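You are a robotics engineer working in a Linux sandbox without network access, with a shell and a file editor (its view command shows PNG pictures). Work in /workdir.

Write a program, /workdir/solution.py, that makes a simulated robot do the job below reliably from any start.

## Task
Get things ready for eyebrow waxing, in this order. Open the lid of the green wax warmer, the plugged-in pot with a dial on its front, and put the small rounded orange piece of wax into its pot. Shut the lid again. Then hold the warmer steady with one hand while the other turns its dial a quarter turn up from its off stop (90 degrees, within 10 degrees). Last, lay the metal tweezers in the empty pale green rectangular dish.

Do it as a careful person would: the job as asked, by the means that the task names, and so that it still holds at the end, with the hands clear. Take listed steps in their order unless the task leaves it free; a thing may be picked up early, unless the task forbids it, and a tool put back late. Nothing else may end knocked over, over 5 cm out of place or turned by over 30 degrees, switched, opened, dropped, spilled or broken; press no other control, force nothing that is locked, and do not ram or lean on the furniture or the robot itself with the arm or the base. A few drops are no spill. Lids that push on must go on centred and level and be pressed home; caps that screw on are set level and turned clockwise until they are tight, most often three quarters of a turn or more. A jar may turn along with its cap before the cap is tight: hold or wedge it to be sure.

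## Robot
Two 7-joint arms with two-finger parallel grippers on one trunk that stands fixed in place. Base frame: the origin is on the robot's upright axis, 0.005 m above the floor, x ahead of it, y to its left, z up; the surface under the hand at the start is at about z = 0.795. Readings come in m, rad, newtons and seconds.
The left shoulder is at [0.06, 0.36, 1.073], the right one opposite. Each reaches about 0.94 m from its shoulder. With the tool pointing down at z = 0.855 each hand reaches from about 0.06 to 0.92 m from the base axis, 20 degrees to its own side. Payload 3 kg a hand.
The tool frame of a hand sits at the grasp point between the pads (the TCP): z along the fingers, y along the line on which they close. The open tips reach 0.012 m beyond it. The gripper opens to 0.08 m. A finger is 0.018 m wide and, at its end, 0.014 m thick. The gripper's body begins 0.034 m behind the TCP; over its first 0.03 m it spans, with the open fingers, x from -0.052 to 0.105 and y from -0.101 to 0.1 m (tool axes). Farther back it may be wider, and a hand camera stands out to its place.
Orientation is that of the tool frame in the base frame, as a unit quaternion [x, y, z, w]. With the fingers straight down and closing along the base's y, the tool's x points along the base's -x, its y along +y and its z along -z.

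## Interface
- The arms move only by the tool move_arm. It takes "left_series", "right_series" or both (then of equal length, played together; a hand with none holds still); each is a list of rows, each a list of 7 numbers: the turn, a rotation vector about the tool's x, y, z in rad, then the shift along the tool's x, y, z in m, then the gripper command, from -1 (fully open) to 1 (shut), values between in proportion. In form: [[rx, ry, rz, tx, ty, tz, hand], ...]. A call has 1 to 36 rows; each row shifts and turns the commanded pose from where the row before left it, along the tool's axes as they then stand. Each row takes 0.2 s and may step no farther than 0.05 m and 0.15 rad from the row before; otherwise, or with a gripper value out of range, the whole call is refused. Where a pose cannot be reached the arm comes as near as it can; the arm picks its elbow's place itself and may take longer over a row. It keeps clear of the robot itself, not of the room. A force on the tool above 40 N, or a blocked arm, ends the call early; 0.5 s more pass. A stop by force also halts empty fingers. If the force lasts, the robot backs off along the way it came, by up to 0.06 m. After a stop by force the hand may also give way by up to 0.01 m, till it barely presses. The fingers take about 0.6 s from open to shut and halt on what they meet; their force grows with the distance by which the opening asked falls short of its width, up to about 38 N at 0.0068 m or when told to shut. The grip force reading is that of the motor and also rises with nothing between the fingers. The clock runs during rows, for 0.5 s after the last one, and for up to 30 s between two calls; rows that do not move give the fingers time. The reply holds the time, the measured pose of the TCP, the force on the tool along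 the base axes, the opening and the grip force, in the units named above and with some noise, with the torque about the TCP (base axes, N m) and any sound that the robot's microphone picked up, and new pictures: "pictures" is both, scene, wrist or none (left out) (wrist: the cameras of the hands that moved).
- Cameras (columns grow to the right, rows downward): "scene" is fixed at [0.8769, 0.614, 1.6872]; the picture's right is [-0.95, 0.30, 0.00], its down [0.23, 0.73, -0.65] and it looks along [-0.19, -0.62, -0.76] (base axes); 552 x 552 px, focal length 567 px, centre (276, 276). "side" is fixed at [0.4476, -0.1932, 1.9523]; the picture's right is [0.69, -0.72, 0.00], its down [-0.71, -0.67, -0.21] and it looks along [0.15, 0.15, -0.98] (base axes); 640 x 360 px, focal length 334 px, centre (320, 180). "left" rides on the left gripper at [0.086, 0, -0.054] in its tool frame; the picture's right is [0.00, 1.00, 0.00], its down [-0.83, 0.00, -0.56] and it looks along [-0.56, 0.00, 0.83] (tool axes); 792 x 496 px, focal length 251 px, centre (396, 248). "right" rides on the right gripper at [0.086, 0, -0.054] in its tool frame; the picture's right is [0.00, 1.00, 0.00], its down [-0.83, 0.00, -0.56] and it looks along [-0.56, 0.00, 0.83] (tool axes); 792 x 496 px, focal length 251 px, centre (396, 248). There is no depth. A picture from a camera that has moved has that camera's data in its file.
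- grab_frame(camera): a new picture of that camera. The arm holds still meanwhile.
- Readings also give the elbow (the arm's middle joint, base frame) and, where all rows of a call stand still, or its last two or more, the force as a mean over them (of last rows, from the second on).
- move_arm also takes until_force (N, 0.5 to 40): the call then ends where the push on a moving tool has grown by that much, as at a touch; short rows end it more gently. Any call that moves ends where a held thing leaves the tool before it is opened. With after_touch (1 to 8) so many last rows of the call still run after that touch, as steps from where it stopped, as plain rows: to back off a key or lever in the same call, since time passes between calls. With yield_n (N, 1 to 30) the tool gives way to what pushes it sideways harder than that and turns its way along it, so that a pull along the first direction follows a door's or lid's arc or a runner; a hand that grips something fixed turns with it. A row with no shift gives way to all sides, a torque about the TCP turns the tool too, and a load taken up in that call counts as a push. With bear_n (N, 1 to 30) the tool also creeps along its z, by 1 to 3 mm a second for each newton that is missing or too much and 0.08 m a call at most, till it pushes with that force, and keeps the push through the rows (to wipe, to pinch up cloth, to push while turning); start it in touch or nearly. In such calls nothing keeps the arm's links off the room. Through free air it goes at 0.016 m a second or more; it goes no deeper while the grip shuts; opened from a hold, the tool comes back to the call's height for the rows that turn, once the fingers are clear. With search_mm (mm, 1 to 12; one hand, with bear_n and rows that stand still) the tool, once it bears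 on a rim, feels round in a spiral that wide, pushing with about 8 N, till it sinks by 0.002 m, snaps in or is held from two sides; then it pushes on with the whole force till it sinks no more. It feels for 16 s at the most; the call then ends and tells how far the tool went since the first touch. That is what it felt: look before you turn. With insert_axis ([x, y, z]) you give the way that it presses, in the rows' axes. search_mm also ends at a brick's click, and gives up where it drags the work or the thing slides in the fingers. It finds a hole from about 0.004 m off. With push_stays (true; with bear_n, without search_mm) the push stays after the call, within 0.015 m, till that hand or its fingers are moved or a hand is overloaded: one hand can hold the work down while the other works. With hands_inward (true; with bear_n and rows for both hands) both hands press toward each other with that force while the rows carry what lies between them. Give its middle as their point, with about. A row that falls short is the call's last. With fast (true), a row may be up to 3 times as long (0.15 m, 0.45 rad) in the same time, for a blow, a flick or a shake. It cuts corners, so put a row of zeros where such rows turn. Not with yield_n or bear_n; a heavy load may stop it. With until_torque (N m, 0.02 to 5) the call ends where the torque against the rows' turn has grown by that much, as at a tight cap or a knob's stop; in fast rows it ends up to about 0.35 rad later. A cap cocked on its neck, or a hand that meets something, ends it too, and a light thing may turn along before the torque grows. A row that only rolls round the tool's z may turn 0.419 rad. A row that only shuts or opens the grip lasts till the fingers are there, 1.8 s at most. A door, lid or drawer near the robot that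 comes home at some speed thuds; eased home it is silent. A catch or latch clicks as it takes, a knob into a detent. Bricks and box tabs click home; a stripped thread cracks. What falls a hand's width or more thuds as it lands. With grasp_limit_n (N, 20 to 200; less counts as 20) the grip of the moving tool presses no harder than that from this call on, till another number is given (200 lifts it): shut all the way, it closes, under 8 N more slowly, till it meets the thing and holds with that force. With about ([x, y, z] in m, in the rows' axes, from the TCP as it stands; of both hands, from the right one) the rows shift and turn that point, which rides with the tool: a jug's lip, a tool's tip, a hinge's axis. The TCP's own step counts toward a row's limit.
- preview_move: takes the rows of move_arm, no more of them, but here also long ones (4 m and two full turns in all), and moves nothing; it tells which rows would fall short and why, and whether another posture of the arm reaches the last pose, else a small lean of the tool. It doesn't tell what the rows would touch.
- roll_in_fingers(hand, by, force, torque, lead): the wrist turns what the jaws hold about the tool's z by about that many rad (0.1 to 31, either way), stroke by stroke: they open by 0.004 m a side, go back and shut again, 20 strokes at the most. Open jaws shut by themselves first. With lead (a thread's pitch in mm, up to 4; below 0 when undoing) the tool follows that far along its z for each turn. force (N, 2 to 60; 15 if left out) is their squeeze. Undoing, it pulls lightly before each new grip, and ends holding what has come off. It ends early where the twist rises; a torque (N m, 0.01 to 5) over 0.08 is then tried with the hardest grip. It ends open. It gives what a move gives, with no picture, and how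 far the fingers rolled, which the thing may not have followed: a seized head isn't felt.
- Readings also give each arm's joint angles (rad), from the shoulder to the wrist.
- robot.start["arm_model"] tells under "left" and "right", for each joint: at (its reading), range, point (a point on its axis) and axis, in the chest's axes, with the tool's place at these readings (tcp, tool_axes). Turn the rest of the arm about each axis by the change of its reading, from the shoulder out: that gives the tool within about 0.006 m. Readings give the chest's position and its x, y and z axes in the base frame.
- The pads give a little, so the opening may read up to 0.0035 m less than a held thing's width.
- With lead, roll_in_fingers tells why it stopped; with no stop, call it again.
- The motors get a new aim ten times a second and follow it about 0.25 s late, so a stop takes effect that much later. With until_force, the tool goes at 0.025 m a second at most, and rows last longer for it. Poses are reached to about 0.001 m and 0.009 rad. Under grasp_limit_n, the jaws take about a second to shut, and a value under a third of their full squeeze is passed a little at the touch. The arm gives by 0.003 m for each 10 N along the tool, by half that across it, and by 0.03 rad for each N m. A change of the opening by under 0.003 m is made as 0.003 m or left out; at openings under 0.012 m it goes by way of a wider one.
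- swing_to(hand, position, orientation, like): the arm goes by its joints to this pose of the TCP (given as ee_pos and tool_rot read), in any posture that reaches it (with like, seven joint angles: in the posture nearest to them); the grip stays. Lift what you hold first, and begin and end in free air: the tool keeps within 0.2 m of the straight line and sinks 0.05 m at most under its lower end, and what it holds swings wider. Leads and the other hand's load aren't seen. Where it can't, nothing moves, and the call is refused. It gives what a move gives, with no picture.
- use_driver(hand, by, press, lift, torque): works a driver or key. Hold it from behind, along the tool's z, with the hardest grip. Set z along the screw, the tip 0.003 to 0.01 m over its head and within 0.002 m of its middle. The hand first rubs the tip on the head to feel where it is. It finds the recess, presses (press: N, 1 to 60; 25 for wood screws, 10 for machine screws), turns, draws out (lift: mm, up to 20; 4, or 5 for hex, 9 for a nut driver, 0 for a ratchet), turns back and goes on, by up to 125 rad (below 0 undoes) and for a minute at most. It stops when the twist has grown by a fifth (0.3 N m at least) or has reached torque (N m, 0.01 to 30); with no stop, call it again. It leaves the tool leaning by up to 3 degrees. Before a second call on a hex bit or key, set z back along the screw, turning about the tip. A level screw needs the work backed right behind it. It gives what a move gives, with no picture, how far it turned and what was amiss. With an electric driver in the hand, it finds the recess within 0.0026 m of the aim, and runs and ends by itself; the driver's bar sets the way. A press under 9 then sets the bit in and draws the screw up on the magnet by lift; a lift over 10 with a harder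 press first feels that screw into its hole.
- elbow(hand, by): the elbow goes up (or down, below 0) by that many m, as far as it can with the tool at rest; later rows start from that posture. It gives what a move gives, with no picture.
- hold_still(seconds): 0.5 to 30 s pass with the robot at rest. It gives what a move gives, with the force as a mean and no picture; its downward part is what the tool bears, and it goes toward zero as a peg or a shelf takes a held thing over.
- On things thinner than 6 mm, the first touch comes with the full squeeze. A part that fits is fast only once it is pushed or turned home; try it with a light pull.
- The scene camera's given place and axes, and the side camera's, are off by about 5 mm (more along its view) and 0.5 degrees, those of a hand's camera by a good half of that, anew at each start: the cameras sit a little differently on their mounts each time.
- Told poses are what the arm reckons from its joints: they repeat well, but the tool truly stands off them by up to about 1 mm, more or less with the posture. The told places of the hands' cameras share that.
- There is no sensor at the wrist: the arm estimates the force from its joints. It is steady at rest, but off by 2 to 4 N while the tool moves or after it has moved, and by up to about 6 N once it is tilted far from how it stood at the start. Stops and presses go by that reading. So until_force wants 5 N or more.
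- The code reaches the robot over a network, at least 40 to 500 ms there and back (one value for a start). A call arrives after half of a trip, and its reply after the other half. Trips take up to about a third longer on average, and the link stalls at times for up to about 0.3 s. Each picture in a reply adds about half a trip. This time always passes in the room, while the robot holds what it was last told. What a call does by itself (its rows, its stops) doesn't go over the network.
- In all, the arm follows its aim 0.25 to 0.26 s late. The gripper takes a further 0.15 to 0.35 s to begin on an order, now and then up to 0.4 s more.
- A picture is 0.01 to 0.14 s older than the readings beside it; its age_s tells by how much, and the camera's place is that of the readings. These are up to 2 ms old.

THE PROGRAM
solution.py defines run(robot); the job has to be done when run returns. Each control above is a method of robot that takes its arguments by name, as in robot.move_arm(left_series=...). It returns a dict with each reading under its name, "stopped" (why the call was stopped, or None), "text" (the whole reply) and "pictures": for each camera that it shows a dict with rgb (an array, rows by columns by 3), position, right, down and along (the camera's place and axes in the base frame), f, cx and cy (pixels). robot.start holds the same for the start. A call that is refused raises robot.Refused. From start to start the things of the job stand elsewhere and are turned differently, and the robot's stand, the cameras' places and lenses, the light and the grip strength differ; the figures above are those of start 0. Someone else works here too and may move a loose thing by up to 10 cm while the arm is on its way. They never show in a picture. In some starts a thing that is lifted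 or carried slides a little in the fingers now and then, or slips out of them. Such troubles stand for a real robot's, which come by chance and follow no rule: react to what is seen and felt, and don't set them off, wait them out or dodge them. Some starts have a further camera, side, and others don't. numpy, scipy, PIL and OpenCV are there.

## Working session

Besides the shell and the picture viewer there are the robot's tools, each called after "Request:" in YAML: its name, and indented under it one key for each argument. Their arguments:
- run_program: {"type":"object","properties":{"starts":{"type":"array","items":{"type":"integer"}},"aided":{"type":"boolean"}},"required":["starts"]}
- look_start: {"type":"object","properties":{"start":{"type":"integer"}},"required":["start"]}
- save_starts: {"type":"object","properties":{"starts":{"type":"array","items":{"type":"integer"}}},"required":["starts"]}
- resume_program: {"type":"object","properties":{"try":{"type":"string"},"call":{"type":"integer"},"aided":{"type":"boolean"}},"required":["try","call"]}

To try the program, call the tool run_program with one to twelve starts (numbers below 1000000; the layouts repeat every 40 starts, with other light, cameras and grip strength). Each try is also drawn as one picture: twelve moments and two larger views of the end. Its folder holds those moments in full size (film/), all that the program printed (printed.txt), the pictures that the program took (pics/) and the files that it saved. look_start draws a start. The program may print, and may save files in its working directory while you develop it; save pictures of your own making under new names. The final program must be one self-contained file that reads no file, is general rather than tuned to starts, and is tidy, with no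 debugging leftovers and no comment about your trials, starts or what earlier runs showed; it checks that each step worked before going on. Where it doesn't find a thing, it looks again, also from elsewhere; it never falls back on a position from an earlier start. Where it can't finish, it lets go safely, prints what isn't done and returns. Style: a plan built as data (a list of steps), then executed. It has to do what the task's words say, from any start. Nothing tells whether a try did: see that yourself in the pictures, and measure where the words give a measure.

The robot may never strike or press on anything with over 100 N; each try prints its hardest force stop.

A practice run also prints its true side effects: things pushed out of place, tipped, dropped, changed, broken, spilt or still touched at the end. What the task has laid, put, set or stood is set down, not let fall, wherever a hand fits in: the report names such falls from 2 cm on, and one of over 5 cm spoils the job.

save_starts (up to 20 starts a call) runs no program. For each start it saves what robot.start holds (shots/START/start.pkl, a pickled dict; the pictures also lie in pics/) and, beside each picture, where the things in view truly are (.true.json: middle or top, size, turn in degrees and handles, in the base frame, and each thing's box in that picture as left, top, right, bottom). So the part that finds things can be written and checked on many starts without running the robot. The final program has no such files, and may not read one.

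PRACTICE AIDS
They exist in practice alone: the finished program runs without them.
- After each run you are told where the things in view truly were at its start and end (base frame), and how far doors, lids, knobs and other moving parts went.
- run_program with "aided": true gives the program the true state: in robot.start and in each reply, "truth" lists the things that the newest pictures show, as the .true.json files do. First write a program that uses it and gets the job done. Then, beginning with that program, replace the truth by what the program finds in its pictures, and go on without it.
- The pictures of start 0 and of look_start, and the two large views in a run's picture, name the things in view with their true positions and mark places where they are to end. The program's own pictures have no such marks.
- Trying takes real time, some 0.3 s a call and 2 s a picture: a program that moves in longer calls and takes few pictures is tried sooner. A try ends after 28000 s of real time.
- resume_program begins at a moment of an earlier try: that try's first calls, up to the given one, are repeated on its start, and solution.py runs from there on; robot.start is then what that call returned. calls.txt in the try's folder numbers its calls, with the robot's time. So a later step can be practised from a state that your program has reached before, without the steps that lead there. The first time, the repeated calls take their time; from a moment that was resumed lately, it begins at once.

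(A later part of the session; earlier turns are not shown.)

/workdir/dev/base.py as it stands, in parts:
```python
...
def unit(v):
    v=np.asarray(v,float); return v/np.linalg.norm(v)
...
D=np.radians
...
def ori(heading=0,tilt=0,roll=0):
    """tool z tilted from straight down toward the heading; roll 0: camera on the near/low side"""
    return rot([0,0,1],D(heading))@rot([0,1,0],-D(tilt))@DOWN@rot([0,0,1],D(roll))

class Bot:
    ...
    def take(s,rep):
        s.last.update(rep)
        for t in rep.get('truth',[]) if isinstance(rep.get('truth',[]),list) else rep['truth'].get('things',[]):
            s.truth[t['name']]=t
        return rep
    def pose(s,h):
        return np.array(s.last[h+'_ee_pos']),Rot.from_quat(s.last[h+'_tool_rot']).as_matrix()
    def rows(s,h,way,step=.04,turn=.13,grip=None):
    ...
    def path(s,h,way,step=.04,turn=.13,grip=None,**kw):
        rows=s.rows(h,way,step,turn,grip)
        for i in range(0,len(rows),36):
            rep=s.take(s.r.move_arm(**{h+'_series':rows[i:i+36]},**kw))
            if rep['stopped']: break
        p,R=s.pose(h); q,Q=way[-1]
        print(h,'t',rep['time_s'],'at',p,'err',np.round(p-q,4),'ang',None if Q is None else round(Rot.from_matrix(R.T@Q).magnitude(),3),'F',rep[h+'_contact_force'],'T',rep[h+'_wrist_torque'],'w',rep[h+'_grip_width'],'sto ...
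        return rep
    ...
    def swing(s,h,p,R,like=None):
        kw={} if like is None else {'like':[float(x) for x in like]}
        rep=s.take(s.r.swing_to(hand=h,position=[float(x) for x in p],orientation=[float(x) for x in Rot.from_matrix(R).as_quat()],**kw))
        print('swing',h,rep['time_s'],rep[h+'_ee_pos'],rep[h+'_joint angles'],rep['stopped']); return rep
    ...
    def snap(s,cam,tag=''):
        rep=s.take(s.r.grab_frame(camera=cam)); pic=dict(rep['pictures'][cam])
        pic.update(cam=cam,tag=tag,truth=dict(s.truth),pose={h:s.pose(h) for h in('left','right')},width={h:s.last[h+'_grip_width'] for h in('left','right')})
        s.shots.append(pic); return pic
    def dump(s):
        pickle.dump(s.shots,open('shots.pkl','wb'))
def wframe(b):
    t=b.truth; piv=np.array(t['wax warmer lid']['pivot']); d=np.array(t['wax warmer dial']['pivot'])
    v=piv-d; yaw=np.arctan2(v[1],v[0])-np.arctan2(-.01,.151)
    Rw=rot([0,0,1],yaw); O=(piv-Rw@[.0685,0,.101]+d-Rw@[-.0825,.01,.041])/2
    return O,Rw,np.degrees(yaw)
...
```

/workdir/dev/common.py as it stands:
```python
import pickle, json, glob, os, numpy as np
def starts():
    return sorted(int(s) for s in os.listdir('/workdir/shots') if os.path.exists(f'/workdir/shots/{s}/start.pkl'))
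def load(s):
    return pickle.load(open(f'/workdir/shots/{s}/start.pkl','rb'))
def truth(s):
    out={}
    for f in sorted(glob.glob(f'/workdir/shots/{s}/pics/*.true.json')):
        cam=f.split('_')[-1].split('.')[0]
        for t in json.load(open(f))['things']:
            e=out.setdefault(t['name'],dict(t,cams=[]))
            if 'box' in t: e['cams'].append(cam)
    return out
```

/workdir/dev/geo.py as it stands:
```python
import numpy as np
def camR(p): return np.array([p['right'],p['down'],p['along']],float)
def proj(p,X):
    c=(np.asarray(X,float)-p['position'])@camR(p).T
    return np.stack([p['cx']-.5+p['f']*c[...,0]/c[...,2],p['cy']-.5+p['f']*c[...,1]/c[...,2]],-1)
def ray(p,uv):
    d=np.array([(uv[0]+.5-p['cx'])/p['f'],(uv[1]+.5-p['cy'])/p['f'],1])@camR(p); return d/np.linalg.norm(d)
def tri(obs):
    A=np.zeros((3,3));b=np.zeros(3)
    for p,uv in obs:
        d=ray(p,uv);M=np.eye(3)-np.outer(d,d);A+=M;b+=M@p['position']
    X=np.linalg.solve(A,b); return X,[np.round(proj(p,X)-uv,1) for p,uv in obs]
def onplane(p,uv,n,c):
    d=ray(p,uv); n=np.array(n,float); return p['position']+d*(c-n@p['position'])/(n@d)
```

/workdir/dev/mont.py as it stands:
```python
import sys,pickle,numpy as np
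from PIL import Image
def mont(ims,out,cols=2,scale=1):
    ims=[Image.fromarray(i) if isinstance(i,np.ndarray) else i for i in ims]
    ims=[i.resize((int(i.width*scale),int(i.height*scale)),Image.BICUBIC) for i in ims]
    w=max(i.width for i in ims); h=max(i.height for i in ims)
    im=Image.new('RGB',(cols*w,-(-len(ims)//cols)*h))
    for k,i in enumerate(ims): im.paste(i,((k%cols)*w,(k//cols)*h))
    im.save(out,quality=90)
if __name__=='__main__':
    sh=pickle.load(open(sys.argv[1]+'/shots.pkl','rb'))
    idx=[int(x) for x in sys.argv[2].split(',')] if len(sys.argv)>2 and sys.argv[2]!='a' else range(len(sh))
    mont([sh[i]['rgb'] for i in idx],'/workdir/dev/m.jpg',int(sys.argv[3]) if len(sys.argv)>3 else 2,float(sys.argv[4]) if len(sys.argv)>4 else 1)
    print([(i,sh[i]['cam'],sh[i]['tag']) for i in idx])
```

View /workdir/dev/m.jpg

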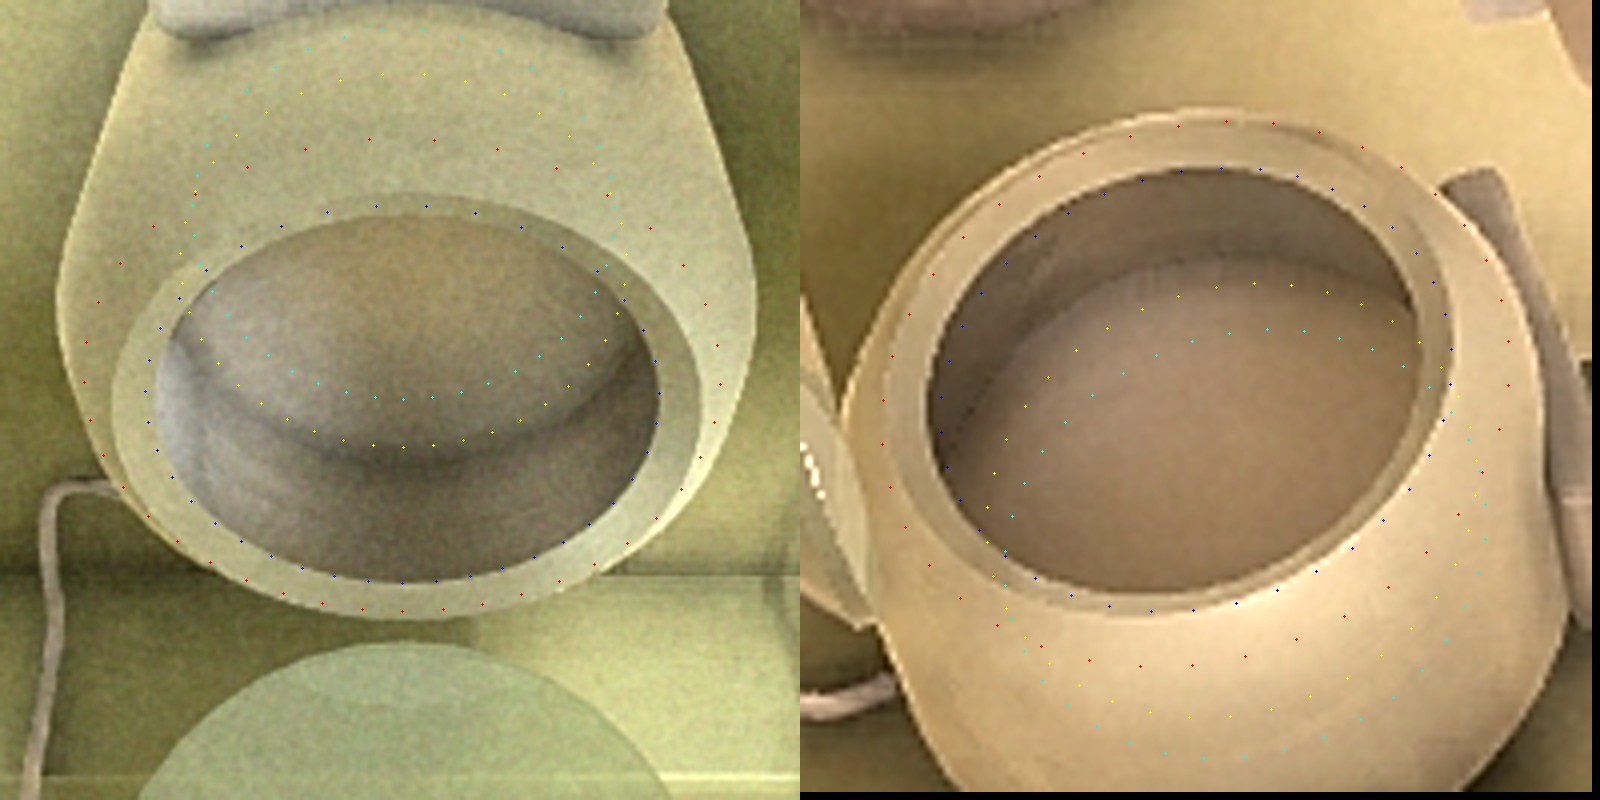

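```bash
cd /workdir/dev && python - <<'E'
import pickle,numpy as np,cv2
from geo import *
from base import *
from common import *
from mont import mont
np.set_printoptions(precision=4,suppress=True,linewidth=200)
ims=[]
for s in starts()[:8]:
    d=load(s)
    for h in('left','right'):
        p=d['pictures'][h]; R=Rot.from_quat(d[h+'_tool_rot']).as_matrix()
        g=cv2.cvtColor(p['rgb'],cv2.COLOR_RGB2GRAY)
        out=[]
        for x0 in (225,470):
            c=g[305:400,x0:x0+100]; m=c<(np.percentile(c,12)+np.percentile(c,70))/2
            n,l,st,ce=cv2.connectedComponentsWithStats(cv2.morphologyEx(m.astype(np.uint8),cv2.MORPH_OPEN,np.ones((7,7)))); k=1+np.argmax(st[1:,4]); out+=[*np.round(ce[k]+[x0,305],1)]
        print(s,h,R.T@(p['position']-d[h+'_ee_pos']),R.T@p['along'],p['f'],np.array(out))
        if s in(0,1,3) and h=='left': ims.append(cv2.resize(np.clip((p['rgb'][300:496,100:700]/255.)**.6*255,0,255).astype(np.uint8),None,fx=2.5,fy=2.5,interpolation=cv2.INTER_CUBIC))
sh=pickle.load(open('../runs/003_start0/shots.pkl','rb'))
hs=[]
for i,ax in((9,0),(10,1)):
    p=sh[i]; t,R=p['pose']['left']
    a,z=np.meshgrid(np.arange(-.125,.125,1/3000),np.arange(-.2,.03,1/3000))
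    X=t+a[...,None]*R[:,ax]+z[...,None]*R[:,2]
    u=proj(p,X).astype(np.float32); im=cv2.remap(p['rgb'],u[...,0],u[...,1],cv2.INTER_CUBIC)
    for v in np.arange(-.12,.121,.02):
        for w in np.arange(-.2,.03,.02): cv2.circle(im,(int((v+.125)*3000),int((w+.2)*3000)),3 if abs(v)<1e-6 or abs(w)<1e-6 else 2,(0,0,255) if abs(v)<1e-6 or abs(w)<1e-6 else (255,0,0),-1)
    hs.append(im)
mont([np.vstack(ims[:2]+[np.hstack(hs)])],'m.jpg',1)
E
```

```text
0 left [ 0.0875  0.0013 -0.0538] [-0.5617 -0.0017  0.8273] 250.7 [269.9 351.6 507.4 351.2]
0 right [ 0.0855 -0.0015 -0.0543] [-0.5617 -0.0029  0.8274] 250.7 [270.4 339.5 519.7 339.7]
1 left [ 0.0875  0.0014 -0.0539] [-0.5611  0.0001  0.8277] 250.7 [280.9 348.6 521.  356.5]
1 right [ 0.0854 -0.0019 -0.0539] [-0.5606  0.0015  0.8281] 250.7 [286.3 344.5 513.1 344.3]
3 left [ 0.0873  0.0012 -0.0537] [-0.563   0.0002  0.8264] 250.7 [268.9 353.4 508.4 353.5]
3 right [ 0.0855 -0.0021 -0.0542] [-0.5619 -0.0001  0.8272] 250.7 [274.9 347.6 509.3 347.4]
4 left [ 0.0875  0.0016 -0.054 ] [-0.5623 -0.0001  0.8269] 250.7 [275.9 355.  512.  355. ]
4 right [ 0.0855 -0.0018 -0.0541] [-0.5629  0.0003  0.8265] 250.7 [275.2 355.7 513.2 356.7]
5 left [ 0.0876  0.0014 -0.0538] [-0.5621  0.0015  0.827 ] 250.7 [278.9 348.4 525.9 355.4]
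5 right [ 0.0853 -0.0017 -0.0538] [-0.5613  0.      0.8275] 250.7 [271.5 355.3 514.5 347.6]
6 left [ 0.0875  0.0016 -0.0539] [-0.5612  0.001   0.8276] 250.7 [284.4 346.8 517.  354.6]
6 right [ 0.0857 -0.0018 -0.0542] [-0.5622 -0.0005  0.827 ] 250.7 [269.  345.2 514.4 354.6]
9 left [ 0.0873  0.0012 -0.0537] [-0.5615 -0.0007  0.8275] 250.7 [274.2 356.8 521.9 357.4]
9 right [ 0.0854 -0.0018 -0.0539] [-0.5619 -0.0005  0.8272] 250.7 [275.6 349.7 514.5 348.2]
11 left [ 0.0876  0.0015 -0.0536] [-0.5644 -0.0007  0.8255] 250.7 [266.9 351.8 508.4 351.2]
11 right [ 0.0857 -0.002  -0.0542] [-0.5639 -0.0001  0.8259] 250.7 [265.7 353.4 519.2 359. ]
```

View /workdir/dev/m.jpg

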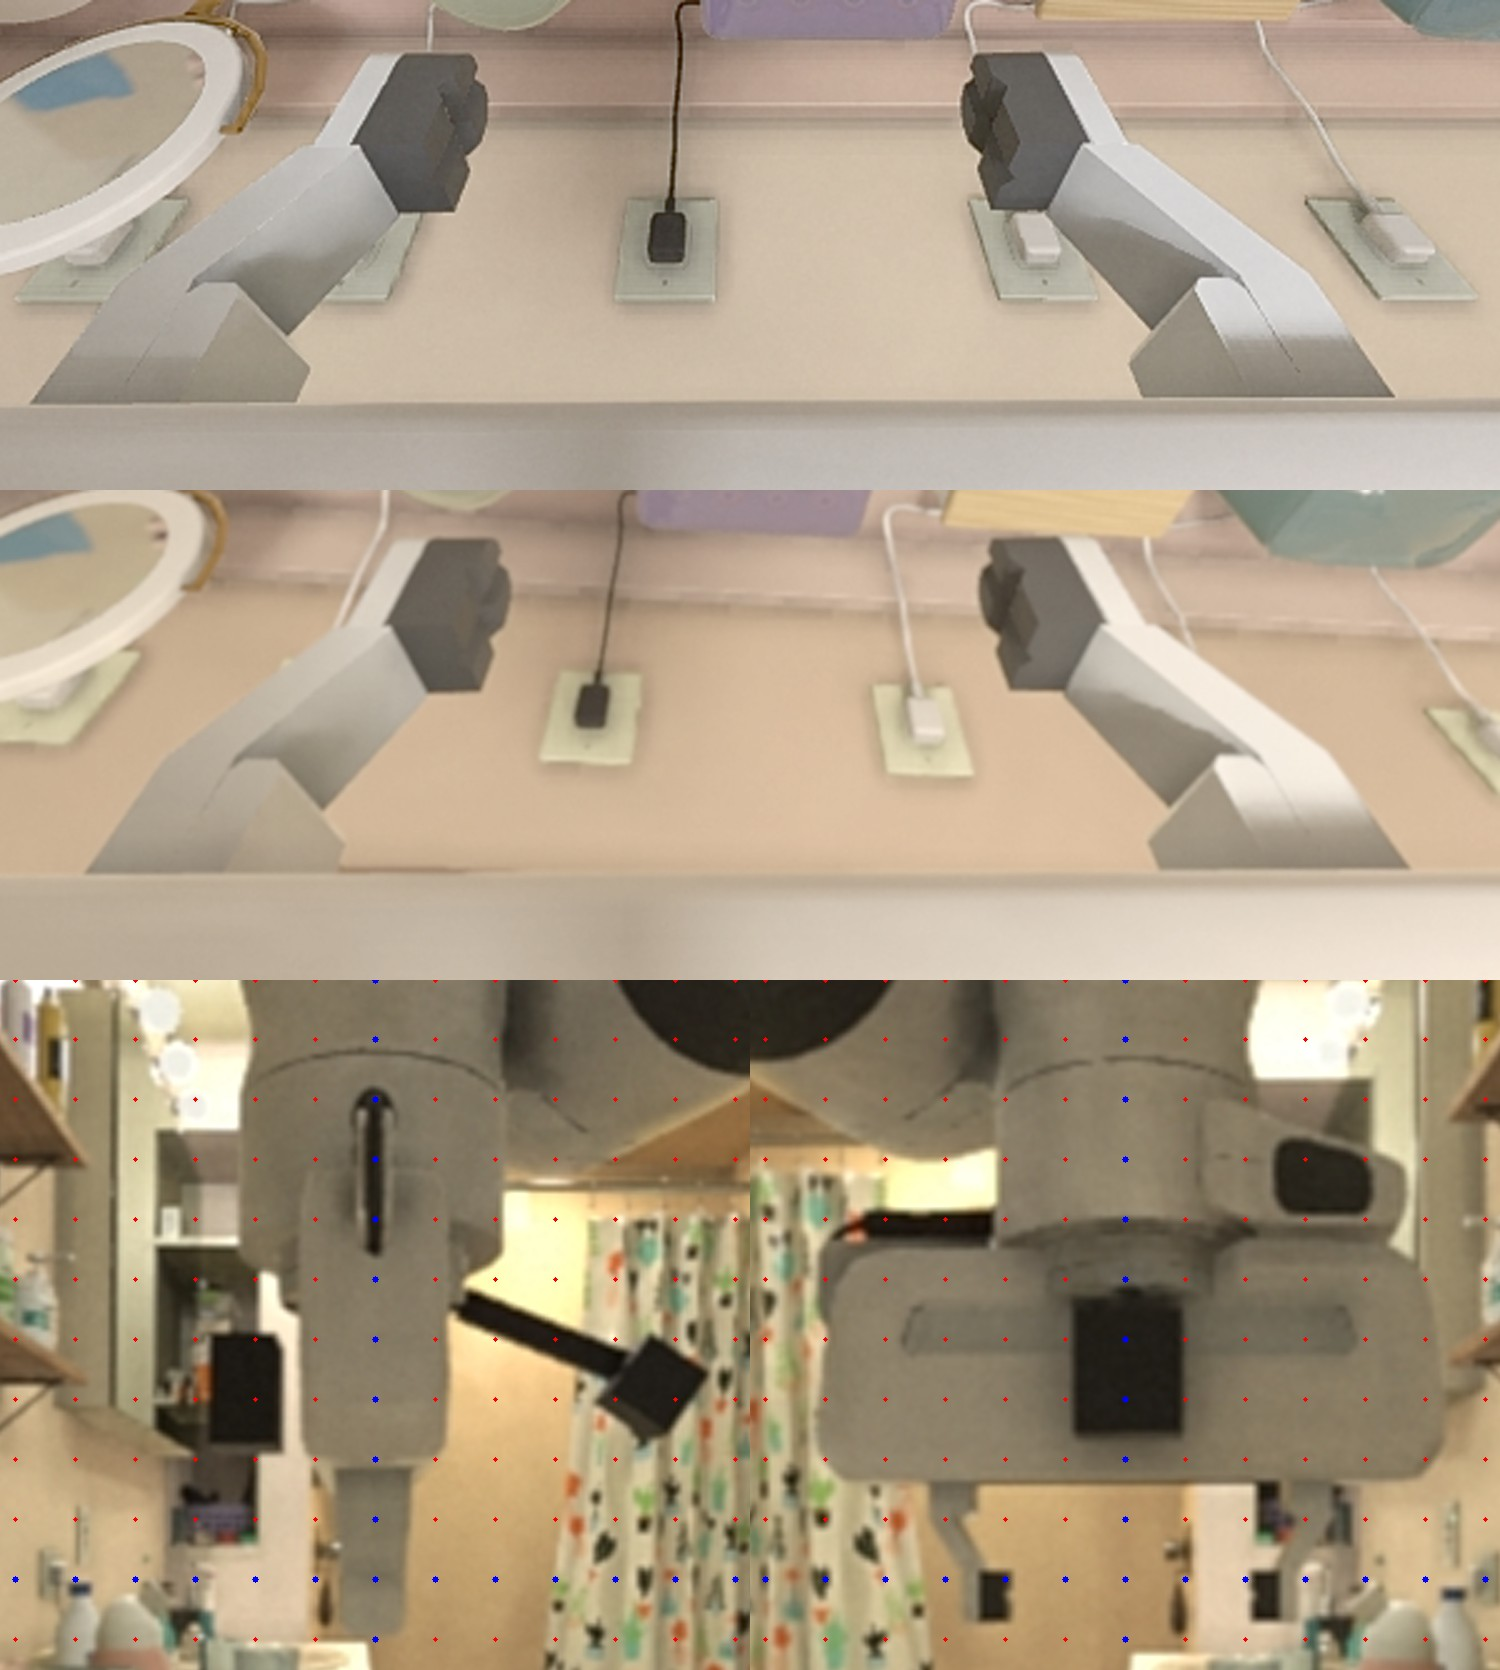

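```bash
cd /workdir/dev
cat > kin.py <<'E'
def spin(axis, angle):
    """Rotation matrices about one unit axis, for an angle or an array of angles."""
    k = np.cross(np.eye(3), axis)
    a = np.asarray(angle, float)[..., None, None]
    return np.eye(3) + np.sin(a) * k + (1 - np.cos(a)) * (k @ k)

class Arm:
    def __init__(s, start, hand):
        m = start['arm_model'][hand]
        C, c = np.array(start['chest axes']).T, np.array(start['chest position'])
        s.at = np.array(m['at']); s.lo, s.hi = np.array(m['range']).T
        s.pt = np.array(m['point']) @ C.T + c
        s.ax = np.array([unit(C @ a) for a in m['axis']])
        s.tcp = C @ m['tcp'] + c
        s.R = Rot.from_matrix(C @ np.array(m['tool_axes']).T).as_matrix()
        S, E0, E, W = s.pt[0], s.pt[2], s.pt[3], s.pt[4]
        f = s.ax[4] * np.sign(s.ax[4] @ (W - E))
        b = s.ax[5] * (-1 if hand == 'left' else 1)
        T = lambda *v: s.tcp + s.R @ np.array(v)
        balls = [(2, S + (E0 - S) * t, .06) for t in (.4, .7)]
        balls += [(3, E + s.ax[3] * t, .062) for t in (-.05, .05)]
        balls += [(4, W - f * t + b * u, r) for t, u, r in ((.36, 0, .06), (.29, 0, .06), (.23, .005, .058), (.18, .035, .048), (.13, .065, .04), (.07, .085, .04), (0, .08, .053), (0, .04, .05))]
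        balls += [(5, W - b * .01, .056), (5, (W + T(0, 0, -.207)) / 2, .052)]
        balls += [(6, T(0, 0, -z), r) for z, r in ((.25, .045), (.21, .048), (.17, .046), (.14, .046), (.105, .032))]
        s.nlink = len(balls)
        balls += [(6, T(0, y, -z), .023) for y in np.linspace(-.081, .081, 9) for z in (.056, .09)]
        balls += [(6, T(0, y, -.13), .022) for y in (-.072, .072)]
        balls += [(6, T(x, y, -.041), .008) for x in (-.012, .012) for y in np.linspace(-.092, .092, 15)]
        balls += [(6, T(-.039, 0, -z), .02) for z in (.058, .072)]
        balls += [(6, T(.093, 0, -.064), .021), (6, T(.068, 0, -.075), .009), (6, T(.045, 0, -.085), .009)]
        s.link = np.array([x[0] for x in balls]); s.ball = np.array([x[1] for x in balls]); s.rad = np.array([x[2] for x in balls])
    def chain(s, q):
        q = np.atleast_2d(q); n = len(q)
        R, t = np.tile(np.eye(3), (n, 1, 1)), np.zeros((n, 3)); Rs, ts = [], []
        for i in range(7):
            Q = spin(s.ax[i], q[:, i] - s.at[i])
            t = t + np.einsum('nij,nj->ni', R, s.pt[i] - Q @ s.pt[i]); R = R @ Q
            Rs.append(R); ts.append(t)
        return np.stack(Rs, 1), np.stack(ts, 1)
    def fk(s, q):
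        R, t = s.chain(q); return R[:, 6] @ s.tcp + t[:, 6], R[:, 6] @ s.R
    def balls(s, q):
        R, t = s.chain(q); return np.einsum('nkij,kj->nki', R[:, s.link], s.ball) + t[:, s.link]
    def ik(s, q, p, Q, n=12):
        q = np.atleast_2d(q).astype(float)
        for _ in range(n):
            R, t = s.chain(q); tp = R[:, 6] @ s.tcp + t[:, 6]
            e = np.c_[p - tp, .3 * Rot.from_matrix(Q @ np.swapaxes(R[:, 6] @ s.R, 1, 2)).as_rotvec()]
            err = np.linalg.norm(e, axis=1)
            if err.max() < 2e-4: break
            a = np.einsum('nkij,kj->nki', R, s.ax); o = np.einsum('nkij,kj->nki', R, s.pt) + t
            J = np.concatenate([np.cross(a, tp[:, None] - o), .3 * a], 2)
            dq = (J @ np.linalg.solve(np.swapaxes(J, 1, 2) @ J + 1e-4 * np.eye(6), e[..., None]))[..., 0]
            dq *= np.minimum(1, .5 / (np.abs(dq).max(1, keepdims=True) + 1e-9))
            q = np.clip(q + dq, s.lo, s.hi)
        return q, err
    def follow(s, q, way, step=.04, turn=.13):
        q = np.atleast_2d(q); p, R = s.fk(q); p, R = p[0], R[0]; out = []; worst = 0
        for t, Q in way:
            rv = Rot.from_matrix(R.T @ Q).as_rotvec(); t = np.array(t)
            n = max(1, int(np.ceil(max(np.linalg.norm(t - p) / step, np.linalg.norm(rv) / turn))))
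            for i in range(1, n + 1):
                q, e = s.ik(q, p + (t - p) * i / n, R @ Rot.from_rotvec(rv * i / n).as_matrix()); out.append(q); worst = np.maximum(worst, e)
            p, R = t, Q
        return np.array(out), worst
E
cat > e3.py <<'E'
def run(robot):
    np.set_printoptions(precision=2,suppress=True)
    b=Bot(robot); A={h:Arm(robot.start,h) for h in('left','right')}
    def go(h,p,R):
        q,e=A[h].follow(b.last[h+'_joint angles'],[(p,R)])
        b.go(h,p,R); print('  pred',q[-1,0],e,'\n  real',np.array(b.last[h+'_joint angles']))
    b.go('right',[.45,-.45,1.2],ori())
    h='left'
    go(h,[.5,.3,1.1],ori())
    go(h,[.75,0,1.05],ori(0,45))
    go(h,[.75,0,1.05],ori(0,45,90))
    go(h,[.75,0,1.05],ori(0,45,180))
    go(h,[.5,.3,1.1],ori(0,0,170))
    go(h,[.5,.3,1.1],ori(0,0,0))
    for like in ([1.2,.8,-1.,1.5,-.3,.5,1.],[.4,.6,.1,1.5,1.4,-.4,-1.2]):
        try: b.swing(h,[.7,.1,1.1],ori(0,50),like=like)
        except robot.Refused as e: print(e); continue
        go(h,[.75,.05,1.03],ori(0,50))
        for i in range(2): go(h,[.7,.1,1.1],ori(0,50)); go(h,[.75,.05,1.03],ori(0,50))
        pic=b.snap(h); p,R=b.pose(h); print('cam',1000*R.T@(pic['position']-p))
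        b.snap('scene')
    b.swing(h,[.5,.3,1.1],ori(),like=robot.start['left_joint angles'])
    for x in (.88,.9,.91,.92,.93,.94,.95):
        p,R=b.pose(h); Q=ori(-20,60); t=np.array([x,.06,1.1])
        pv=robot.preview_move(left_series=b.rows(h,[(t,Q)])); print(x,np.linalg.norm(t-[.06,.36,1.073]),pv['text'][:400],list(pv))
    b.dump()
E
cat base.py kin.py e3.py > ../solution.py
```

```text
(no output)
```

Request:
run_program:
  starts: [0]
  aided: true

```text
start 0: the program ran to its end; ended at 48 s after 31 calls; force stops 0; side effects: none; picture: runs/005_start0/film.png
truly, at the start (base frame, m): wax warmer lid middle [0.88, 0.028, 0.903], turned to -0.0 degrees (shut 0.0, open 100.0); wax block middle [0.551, 0.372, 0.804], turned -79.0 degrees; wax warmer middle [0.877, 0.028, 0.844], turned -90.0 degrees; wax warmer dial middle [0.792, 0.038, 0.836], turned to 0.0 degrees (shut 0.0, open 140.0); tweezers middle [0.484, 0.157, 0.798], turned -124.0 degrees; wax dish middle [0.484, -0.334, 0.804], turned 109.0 degrees; makeup mirror head middle [0.9, -0.212, 1.027], turned to 0.0 degrees (shut 0.0, open 40.0); dabber dish middle [0.655, -0.101, 0.885], slid to -0.0 (shut 0.0, open 0.004); gel pot lid middle [0.655, -0.211, 0.822], turned -90.0 degrees; nail polish bottle middle [0.994, -0.244, 1.362], turned -86.0 degrees; polish remover dabber middle [0.655, -0.101, 0.836], turned -90.0 degrees; first false fingernail middle [0.654, -0.279, 0.815], turned -90.0 degrees; hot roller middle [0.68, 0.253, 0.826], turned -90.0 degrees; second false fingernail middle [0.654, -0.295, 0.815], turned -90.0 degrees; nail polish bottle middle [1.0, -0.293, 1.362], turned -94.0 degrees; gel polish pot middle [0.655, -0.211, 0.806], turned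 -90.0 degrees
truly, at the end (base frame, m): wax warmer lid middle [0.88, 0.028, 0.903], turned to -0.0 degrees (shut 0.0, open 100.0); wax block middle [0.551, 0.372, 0.804], turned -79.0 degrees; wax warmer middle [0.877, 0.028, 0.844], turned -90.0 degrees; wax warmer dial middle [0.792, 0.038, 0.836], turned to 0.0 degrees (shut 0.0, open 140.0); tweezers middle [0.484, 0.157, 0.798], turned -124.0 degrees; wax dish middle [0.484, -0.334, 0.804], turned 109.0 degrees; hot roller middle [0.681, 0.333, 0.826], turned -90.0 degrees; hot roller middle [0.68, 0.253, 0.826], turned -90.0 degrees; spare toothbrush head middle [0.649, 0.454, 0.833], turned -90.0 degrees; hot roller middle [0.728, 0.293, 0.826], turned -90.0 degrees; spare toothbrush head middle [0.649, 0.484, 0.833], turned -90.0 degrees; hot roller middle [0.728, 0.373, 0.826], turned -90.0 degrees; roller set switch middle [0.804, 0.248, 0.816], turned to -11.0 degrees (shut -11.0, open 11.0); roller set lid middle [0.882, 0.318, 0.885], turned to -0.0 degrees (shut 0.0, open 92.0); fifth false fingernail middle [0.654, -0.343, 0.815], turned -90.0 degrees
truly, parts that move: wax warmer lid turns from 0 (shut) to 100 (open) degrees: -0 at the start, -0 to -0 on the way, -0 at the end; wax warmer dial turns from 0 (shut) to 140 (open) degrees: 0 at the start, 0 to 0 on the way, 0 at the end; makeup mirror head turns from 0 (shut) to 40 (open) degrees: 0 at the start, 0 to 0 on the way, 0 at the end; dabber dish slides from 0 (shut) to 4 (open) mm: -0 at the start, -0 to -0 on the way, -0 at the end; roller set switch turns from -11 (shut) to 11 (open) degrees: -11 at the start, -11 to -11 on the way, -11 at the end; roller set lid turns from 0 (shut) to 92 (open) degrees: -0 at the start, -0 to -0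 on the way, -0 at the end; mirror light button slides from 0 (shut) to 2 (open) mm: -0 at the start, -0 to -0 on the way, -0 at the end
04 -0.83  0.17  1.17] [0.] 
  real [ 1.14  0.25 -0.83  2.04 -0.83  0.17  1.18]
left t 33.3 at [0.75 0.05 1.03] err [-0.  0.  0.] ang 0.005 F [-2.9, 1.4, -2.2] T [-0.29, -0.36, -0.1] w 0.0799 stop None []
  pred [ 0.99  0.55 -0.68  1.83 -0.65  0.1   1.15] [0.] 
  real [ 0.99  0.55 -0.68  1.83 -0.65  0.1   1.16]
cam [ 87.66   1.59 -53.75]
swing left 36.7 [0.6996, 0.1004, 1.1001] [1.649, 0.656, -1.293, 2.04, 0.808, 0.169, -0.066] None
left t 38.0 at [0.75 0.05 1.03] err [ 0. -0.  0.] ang 0.006 F [-1.9, 2.0, 0.1] T [-0.3, -0.25, -0.26] w 0.0799 stop None []
  pred [ 1.38  0.85 -1.04  1.8   0.86  0.15 -0.  ] [0.] 
  real [ 1.39  0.86 -1.04  1.79  0.89  0.15 -0.02]
left t 39.3 at [0.7 0.1 1.1] err [-0.  0. -0.] ang 0.003 F [-2.4, 1.0, -1.5] T [-0.01, -0.33, -0.09] w 0.0799 stop None []
  pred [ 1.65  0.66 -1.29  2.04  0.83  0.17 -0.08] [0.] 
  real [ 1.64  0.65 -1.28  2.04  0.81  0.16 -0.07]
left t 40.6 at [0.75 0.05 1.03] err [ 0. -0. -0.] ang 0.003 F [-1.7, 2.8, 0.8] T [-0.36, -0.02, -0.16] w 0.0799 stop None []
  pred [ 1.38  0.85 -1.04  1.8   0.86  0.15 -0.  ] [0.] 
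  real [ 1.38  0.85 -1.04  1.8   0.85  0.15  0.01]
left t 41.9 at [0.7 0.1 1.1] err [ 0.  0. -0.] ang 0.007 F [-0.4, 2.5, -3.0] T [-0.2, -0.26, -0.22] w 0.0799 stop None []
  pred [ 1.64  0.64 -1.28  2.04  0.79  0.15 -0.06] [0.] 
  real [ 1.64  0.64 -1.28  2.04  0.81  0.15 -0.08]
left t 43.2 at [0.75 0.05 1.03] err [ 0. -0.  0.] ang 0.008 F [-2.4, 1.1, -1.4] T [0.04, -0.37, -0.15] w 0.0799 stop None []
  pred [ 1.38  0.85 -1.03  1.8   0.86  0.15  0.  ] [0.] 
  real [ 1.39  0.85 -1.04  1.8   0.84  0.16  0.02]
cam [ 87.19   1.8  -53.38]
swing left 47.1 [0.5002, 0.3, 1.1005] [-0.054, -0.339, 0.175, 2.349, 0.065, 1.129, 0.082] None
0.88 0.8735725499350355 every row is in reach ['stopped', 'text', 'every row is in reach', 'truth', 'pictures']
0.9 0.8923726799941827 every row is in reach ['stopped', 'text', 'every row is in reach', 'truth', 'pictures']
0.91 0.9017921046449675 every row is in reach ['stopped', 'text', 'every row is in reach', 'truth', 'pictures']
0.92 0.9112239022325962 every row is in reach ['stopped', 'text', 'every row is in reach', 'truth', 'pictures']
0.93 0.9206676924927909 every row is in reach ['stopped', 'text', 'every row is in reach', 'truth', 'pictures']
0.94 0.9301231101311266 every row is in reach ['stopped', 'text', 'every row is in reach', 'truth', 'pictures']
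0.95 0.9395898041166686 every row is in reach ['stopped', 'text', 'every row is in reach', 'truth', 'pictures']
```

```bash
cd /workdir && cut -c1-330 runs/$(ls runs | tail -1)/printed.txt | grep -v "^left t"
```

```text
right t 2.2 at [ 0.45 -0.45  1.2 ] err [-0.  0.  0.] ang 0.003 F [0.8, 0.9, 2.1] T [0.04, 0.15, 0.09] w 0.0799 stop None []
  pred [ 0.09 -0.33  0.04  2.35  0.01  1.12  0.12] [0.] 
  real [ 0.09 -0.34  0.04  2.35  0.02  1.12  0.12]
  pred [ 0.41  0.5   0.1   1.63 -0.97  0.46  1.25] [0.] 
  real [ 0.43  0.5   0.08  1.64 -0.94  0.47  1.23]
  pred [ 0.28  0.51  0.26  1.62 -1.07  0.51 -0.28] [0.] 
  real [ 0.29  0.52  0.24  1.62 -1.07  0.51 -0.28]
  pred [ 0.16  0.54  0.41  1.61 -1.15  0.56 -1.82] [0.] 
  real [ 0.17  0.53  0.4   1.62 -1.15  0.55 -1.82]
  pred [-0.32 -0.37  0.41  2.35  0.16  1.14 -2.96] [0.] 
  real [-0.28 -0.37  0.38  2.36  0.15  1.13 -2.95]
  pred [-0.8  -0.51  0.83  2.33  0.4   1.2  -0.19] [0.] 
  real [-0.8  -0.5   0.82  2.33  0.39  1.21 -0.18]
swing left 25.3 [0.6996, 0.1001, 1.1001] [1.117, 0.241, -0.808, 2.035, -0.853, 0.178, 1.189] None
  pred [ 0.98  0.55 -0.67  1.82 -0.67  0.11  1.16] [0.] 
  real [ 0.97  0.55 -0.66  1.82 -0.67  0.1   1.17]
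  pred [ 1.12  0.24 -0.81  2.04 -0.84  0.17  1.18] [0.] 
  real [ 1.11  0.24 -0.81  2.03 -0.83  0.17  1.17]
  pred [ 0.98  0.55 -0.67  1.82 -0.66  0.1   1.16] [0.] 
  real [ 0.98  0.55 -0.67  1.82 -0.67  0.1   1.16]
  pred [ 1.13  0.25 -0.83  2.04 -0.83  0.17  1.17] [0.] 
  real [ 1.14  0.25 -0.83  2.04 -0.83  0.17  1.18]
  pred [ 0.99  0.55 -0.68  1.83 -0.65  0.1   1.15] [0.] 
  real [ 0.99  0.55 -0.68  1.83 -0.65  0.1   1.16]
cam [ 87.66   1.59 -53.75]
swing left 36.7 [0.6996, 0.1004, 1.1001] [1.649, 0.656, -1.293, 2.04, 0.808, 0.169, -0.066] None
  pred [ 1.38  0.85 -1.04  1.8   0.86  0.15 -0.  ] [0.] 
  real [ 1.39  0.86 -1.04  1.79  0.89  0.15 -0.02]
  pred [ 1.65  0.66 -1.29  2.04  0.83  0.17 -0.08] [0.] 
  real [ 1.64  0.65 -1.28  2.04  0.81  0.16 -0.07]
  pred [ 1.38  0.85 -1.04  1.8   0.86  0.15 -0.  ] [0.] 
  real [ 1.38  0.85 -1.04  1.8   0.85  0.15  0.01]
  pred [ 1.64  0.64 -1.28  2.04  0.79  0.15 -0.06] [0.] 
  real [ 1.64  0.64 -1.28  2.04  0.81  0.15 -0.08]
  pred [ 1.38  0.85 -1.03  1.8   0.86  0.15  0.  ] [0.] 
  real [ 1.39  0.85 -1.04  1.8   0.84  0.16  0.02]
cam [ 87.19   1.8  -53.38]
swing left 47.1 [0.5002, 0.3, 1.1005] [-0.054, -0.339, 0.175, 2.349, 0.065, 1.129, 0.082] None
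0.88 0.8735725499350355 every row is in reach ['stopped', 'text', 'every row is in reach', 'truth', 'pictures']
0.9 0.8923726799941827 every row is in reach ['stopped', 'text', 'every row is in reach', 'truth', 'pictures']
0.91 0.9017921046449675 every row is in reach ['stopped', 'text', 'every row is in reach', 'truth', 'pictures']
0.92 0.9112239022325962 every row is in reach ['stopped', 'text', 'every row is in reach', 'truth', 'pictures']
0.93 0.9206676924927909 every row is in reach ['stopped', 'text', 'every row is in reach', 'truth', 'pictures']
0.94 0.9301231101311266 every row is in reach ['stopped', 'text', 'every row is in reach', 'truth', 'pictures']
0.95 0.9395898041166686 every row is in reach ['stopped', 'text', 'every row is in reach', 'truth', 'pictures']
```

```bash
cd /workdir/dev
cat > e4.py <<'E'
def both(b,ways):
    r={h:b.rows(h,w) for h,w in ways.items()}; n=max(len(x) for x in r.values())
    for h in r: r[h]+=[[0,0,0,0,0,0,b.grip[h]]]*(n-len(r[h]))
    return b.take(b.r.move_arm(**{h+'_series':r[h] for h in r}))
def run(robot):
    b=Bot(robot)
    for k,(x,y,z) in enumerate([(.42,.26,1.2),(.42,.2,1.2),(.47,.2,1.234)]):
        both(b,{'left':[([x,y,z],ori())],'right':[([x,-y,z],ori())]})
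        b.snap('left',f's{k}'); b.snap('right',f's{k}')
    O,Rw,yaw=wframe(b); P=lambda *v:O+Rw@np.array(v,float)
    rng=np.random.default_rng(int(O[0]*1e4)); J=lambda s:rng.uniform(-s,s,3)*[1,1,.3]
    h='left' if O[1]>-.01 else 'right'; o='right' if h=='left' else 'left'
    park={'left':([.35,.5,1.2],ori()),'right':([.35,-.5,1.2],ori())}
    both(b,{o:[park[o]],h:[(P(-.16,0,.25),ori(yaw,25)),(P(-.14,0,.17)+J(.01),ori(yaw,30))]}); b.snap(h,'w0')
    a=D(b.truth['wax warmer lid']['now']); R=ori(yaw,42)
    b.go(h,P(.0685-.143*np.cos(a),0,.1015+.143*np.sin(a))-R[:,2]*.04,R); b.snap(h,'w1')
    b.go(h,P(-.2,0,.3),ori(0,10))
    for n,tag in(('wax block','wax'),('tweezers','tw'),('wax dish','dish')):
        c=np.array(b.truth[n]['centre']); g='left' if c[1]>0 else 'right'
        if g!=h: b.path(h,[(b.pose(h)[0]*[1,1,0]+[0,0,1.15],None),park[h]]); h=g
        b.path(h,[(c+[0,0,.2],ori()),(c+[0,0,.12]+J(.02),ori(rng.uniform(-40,40),0))]); b.snap(h,tag+'0')
        if tag!='dish' and c[0]<O[0]-.34:
            b.go(h,c+[0,0,.04]+J(.005),ori(rng.uniform(-40,40),0)); b.snap(h,tag+'1')
        b.go(h,c+[0,0,.2],ori())
    b.dump()
E
cat base.py kin.py e4.py > ../solution.py
```

```text
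(no output)
```

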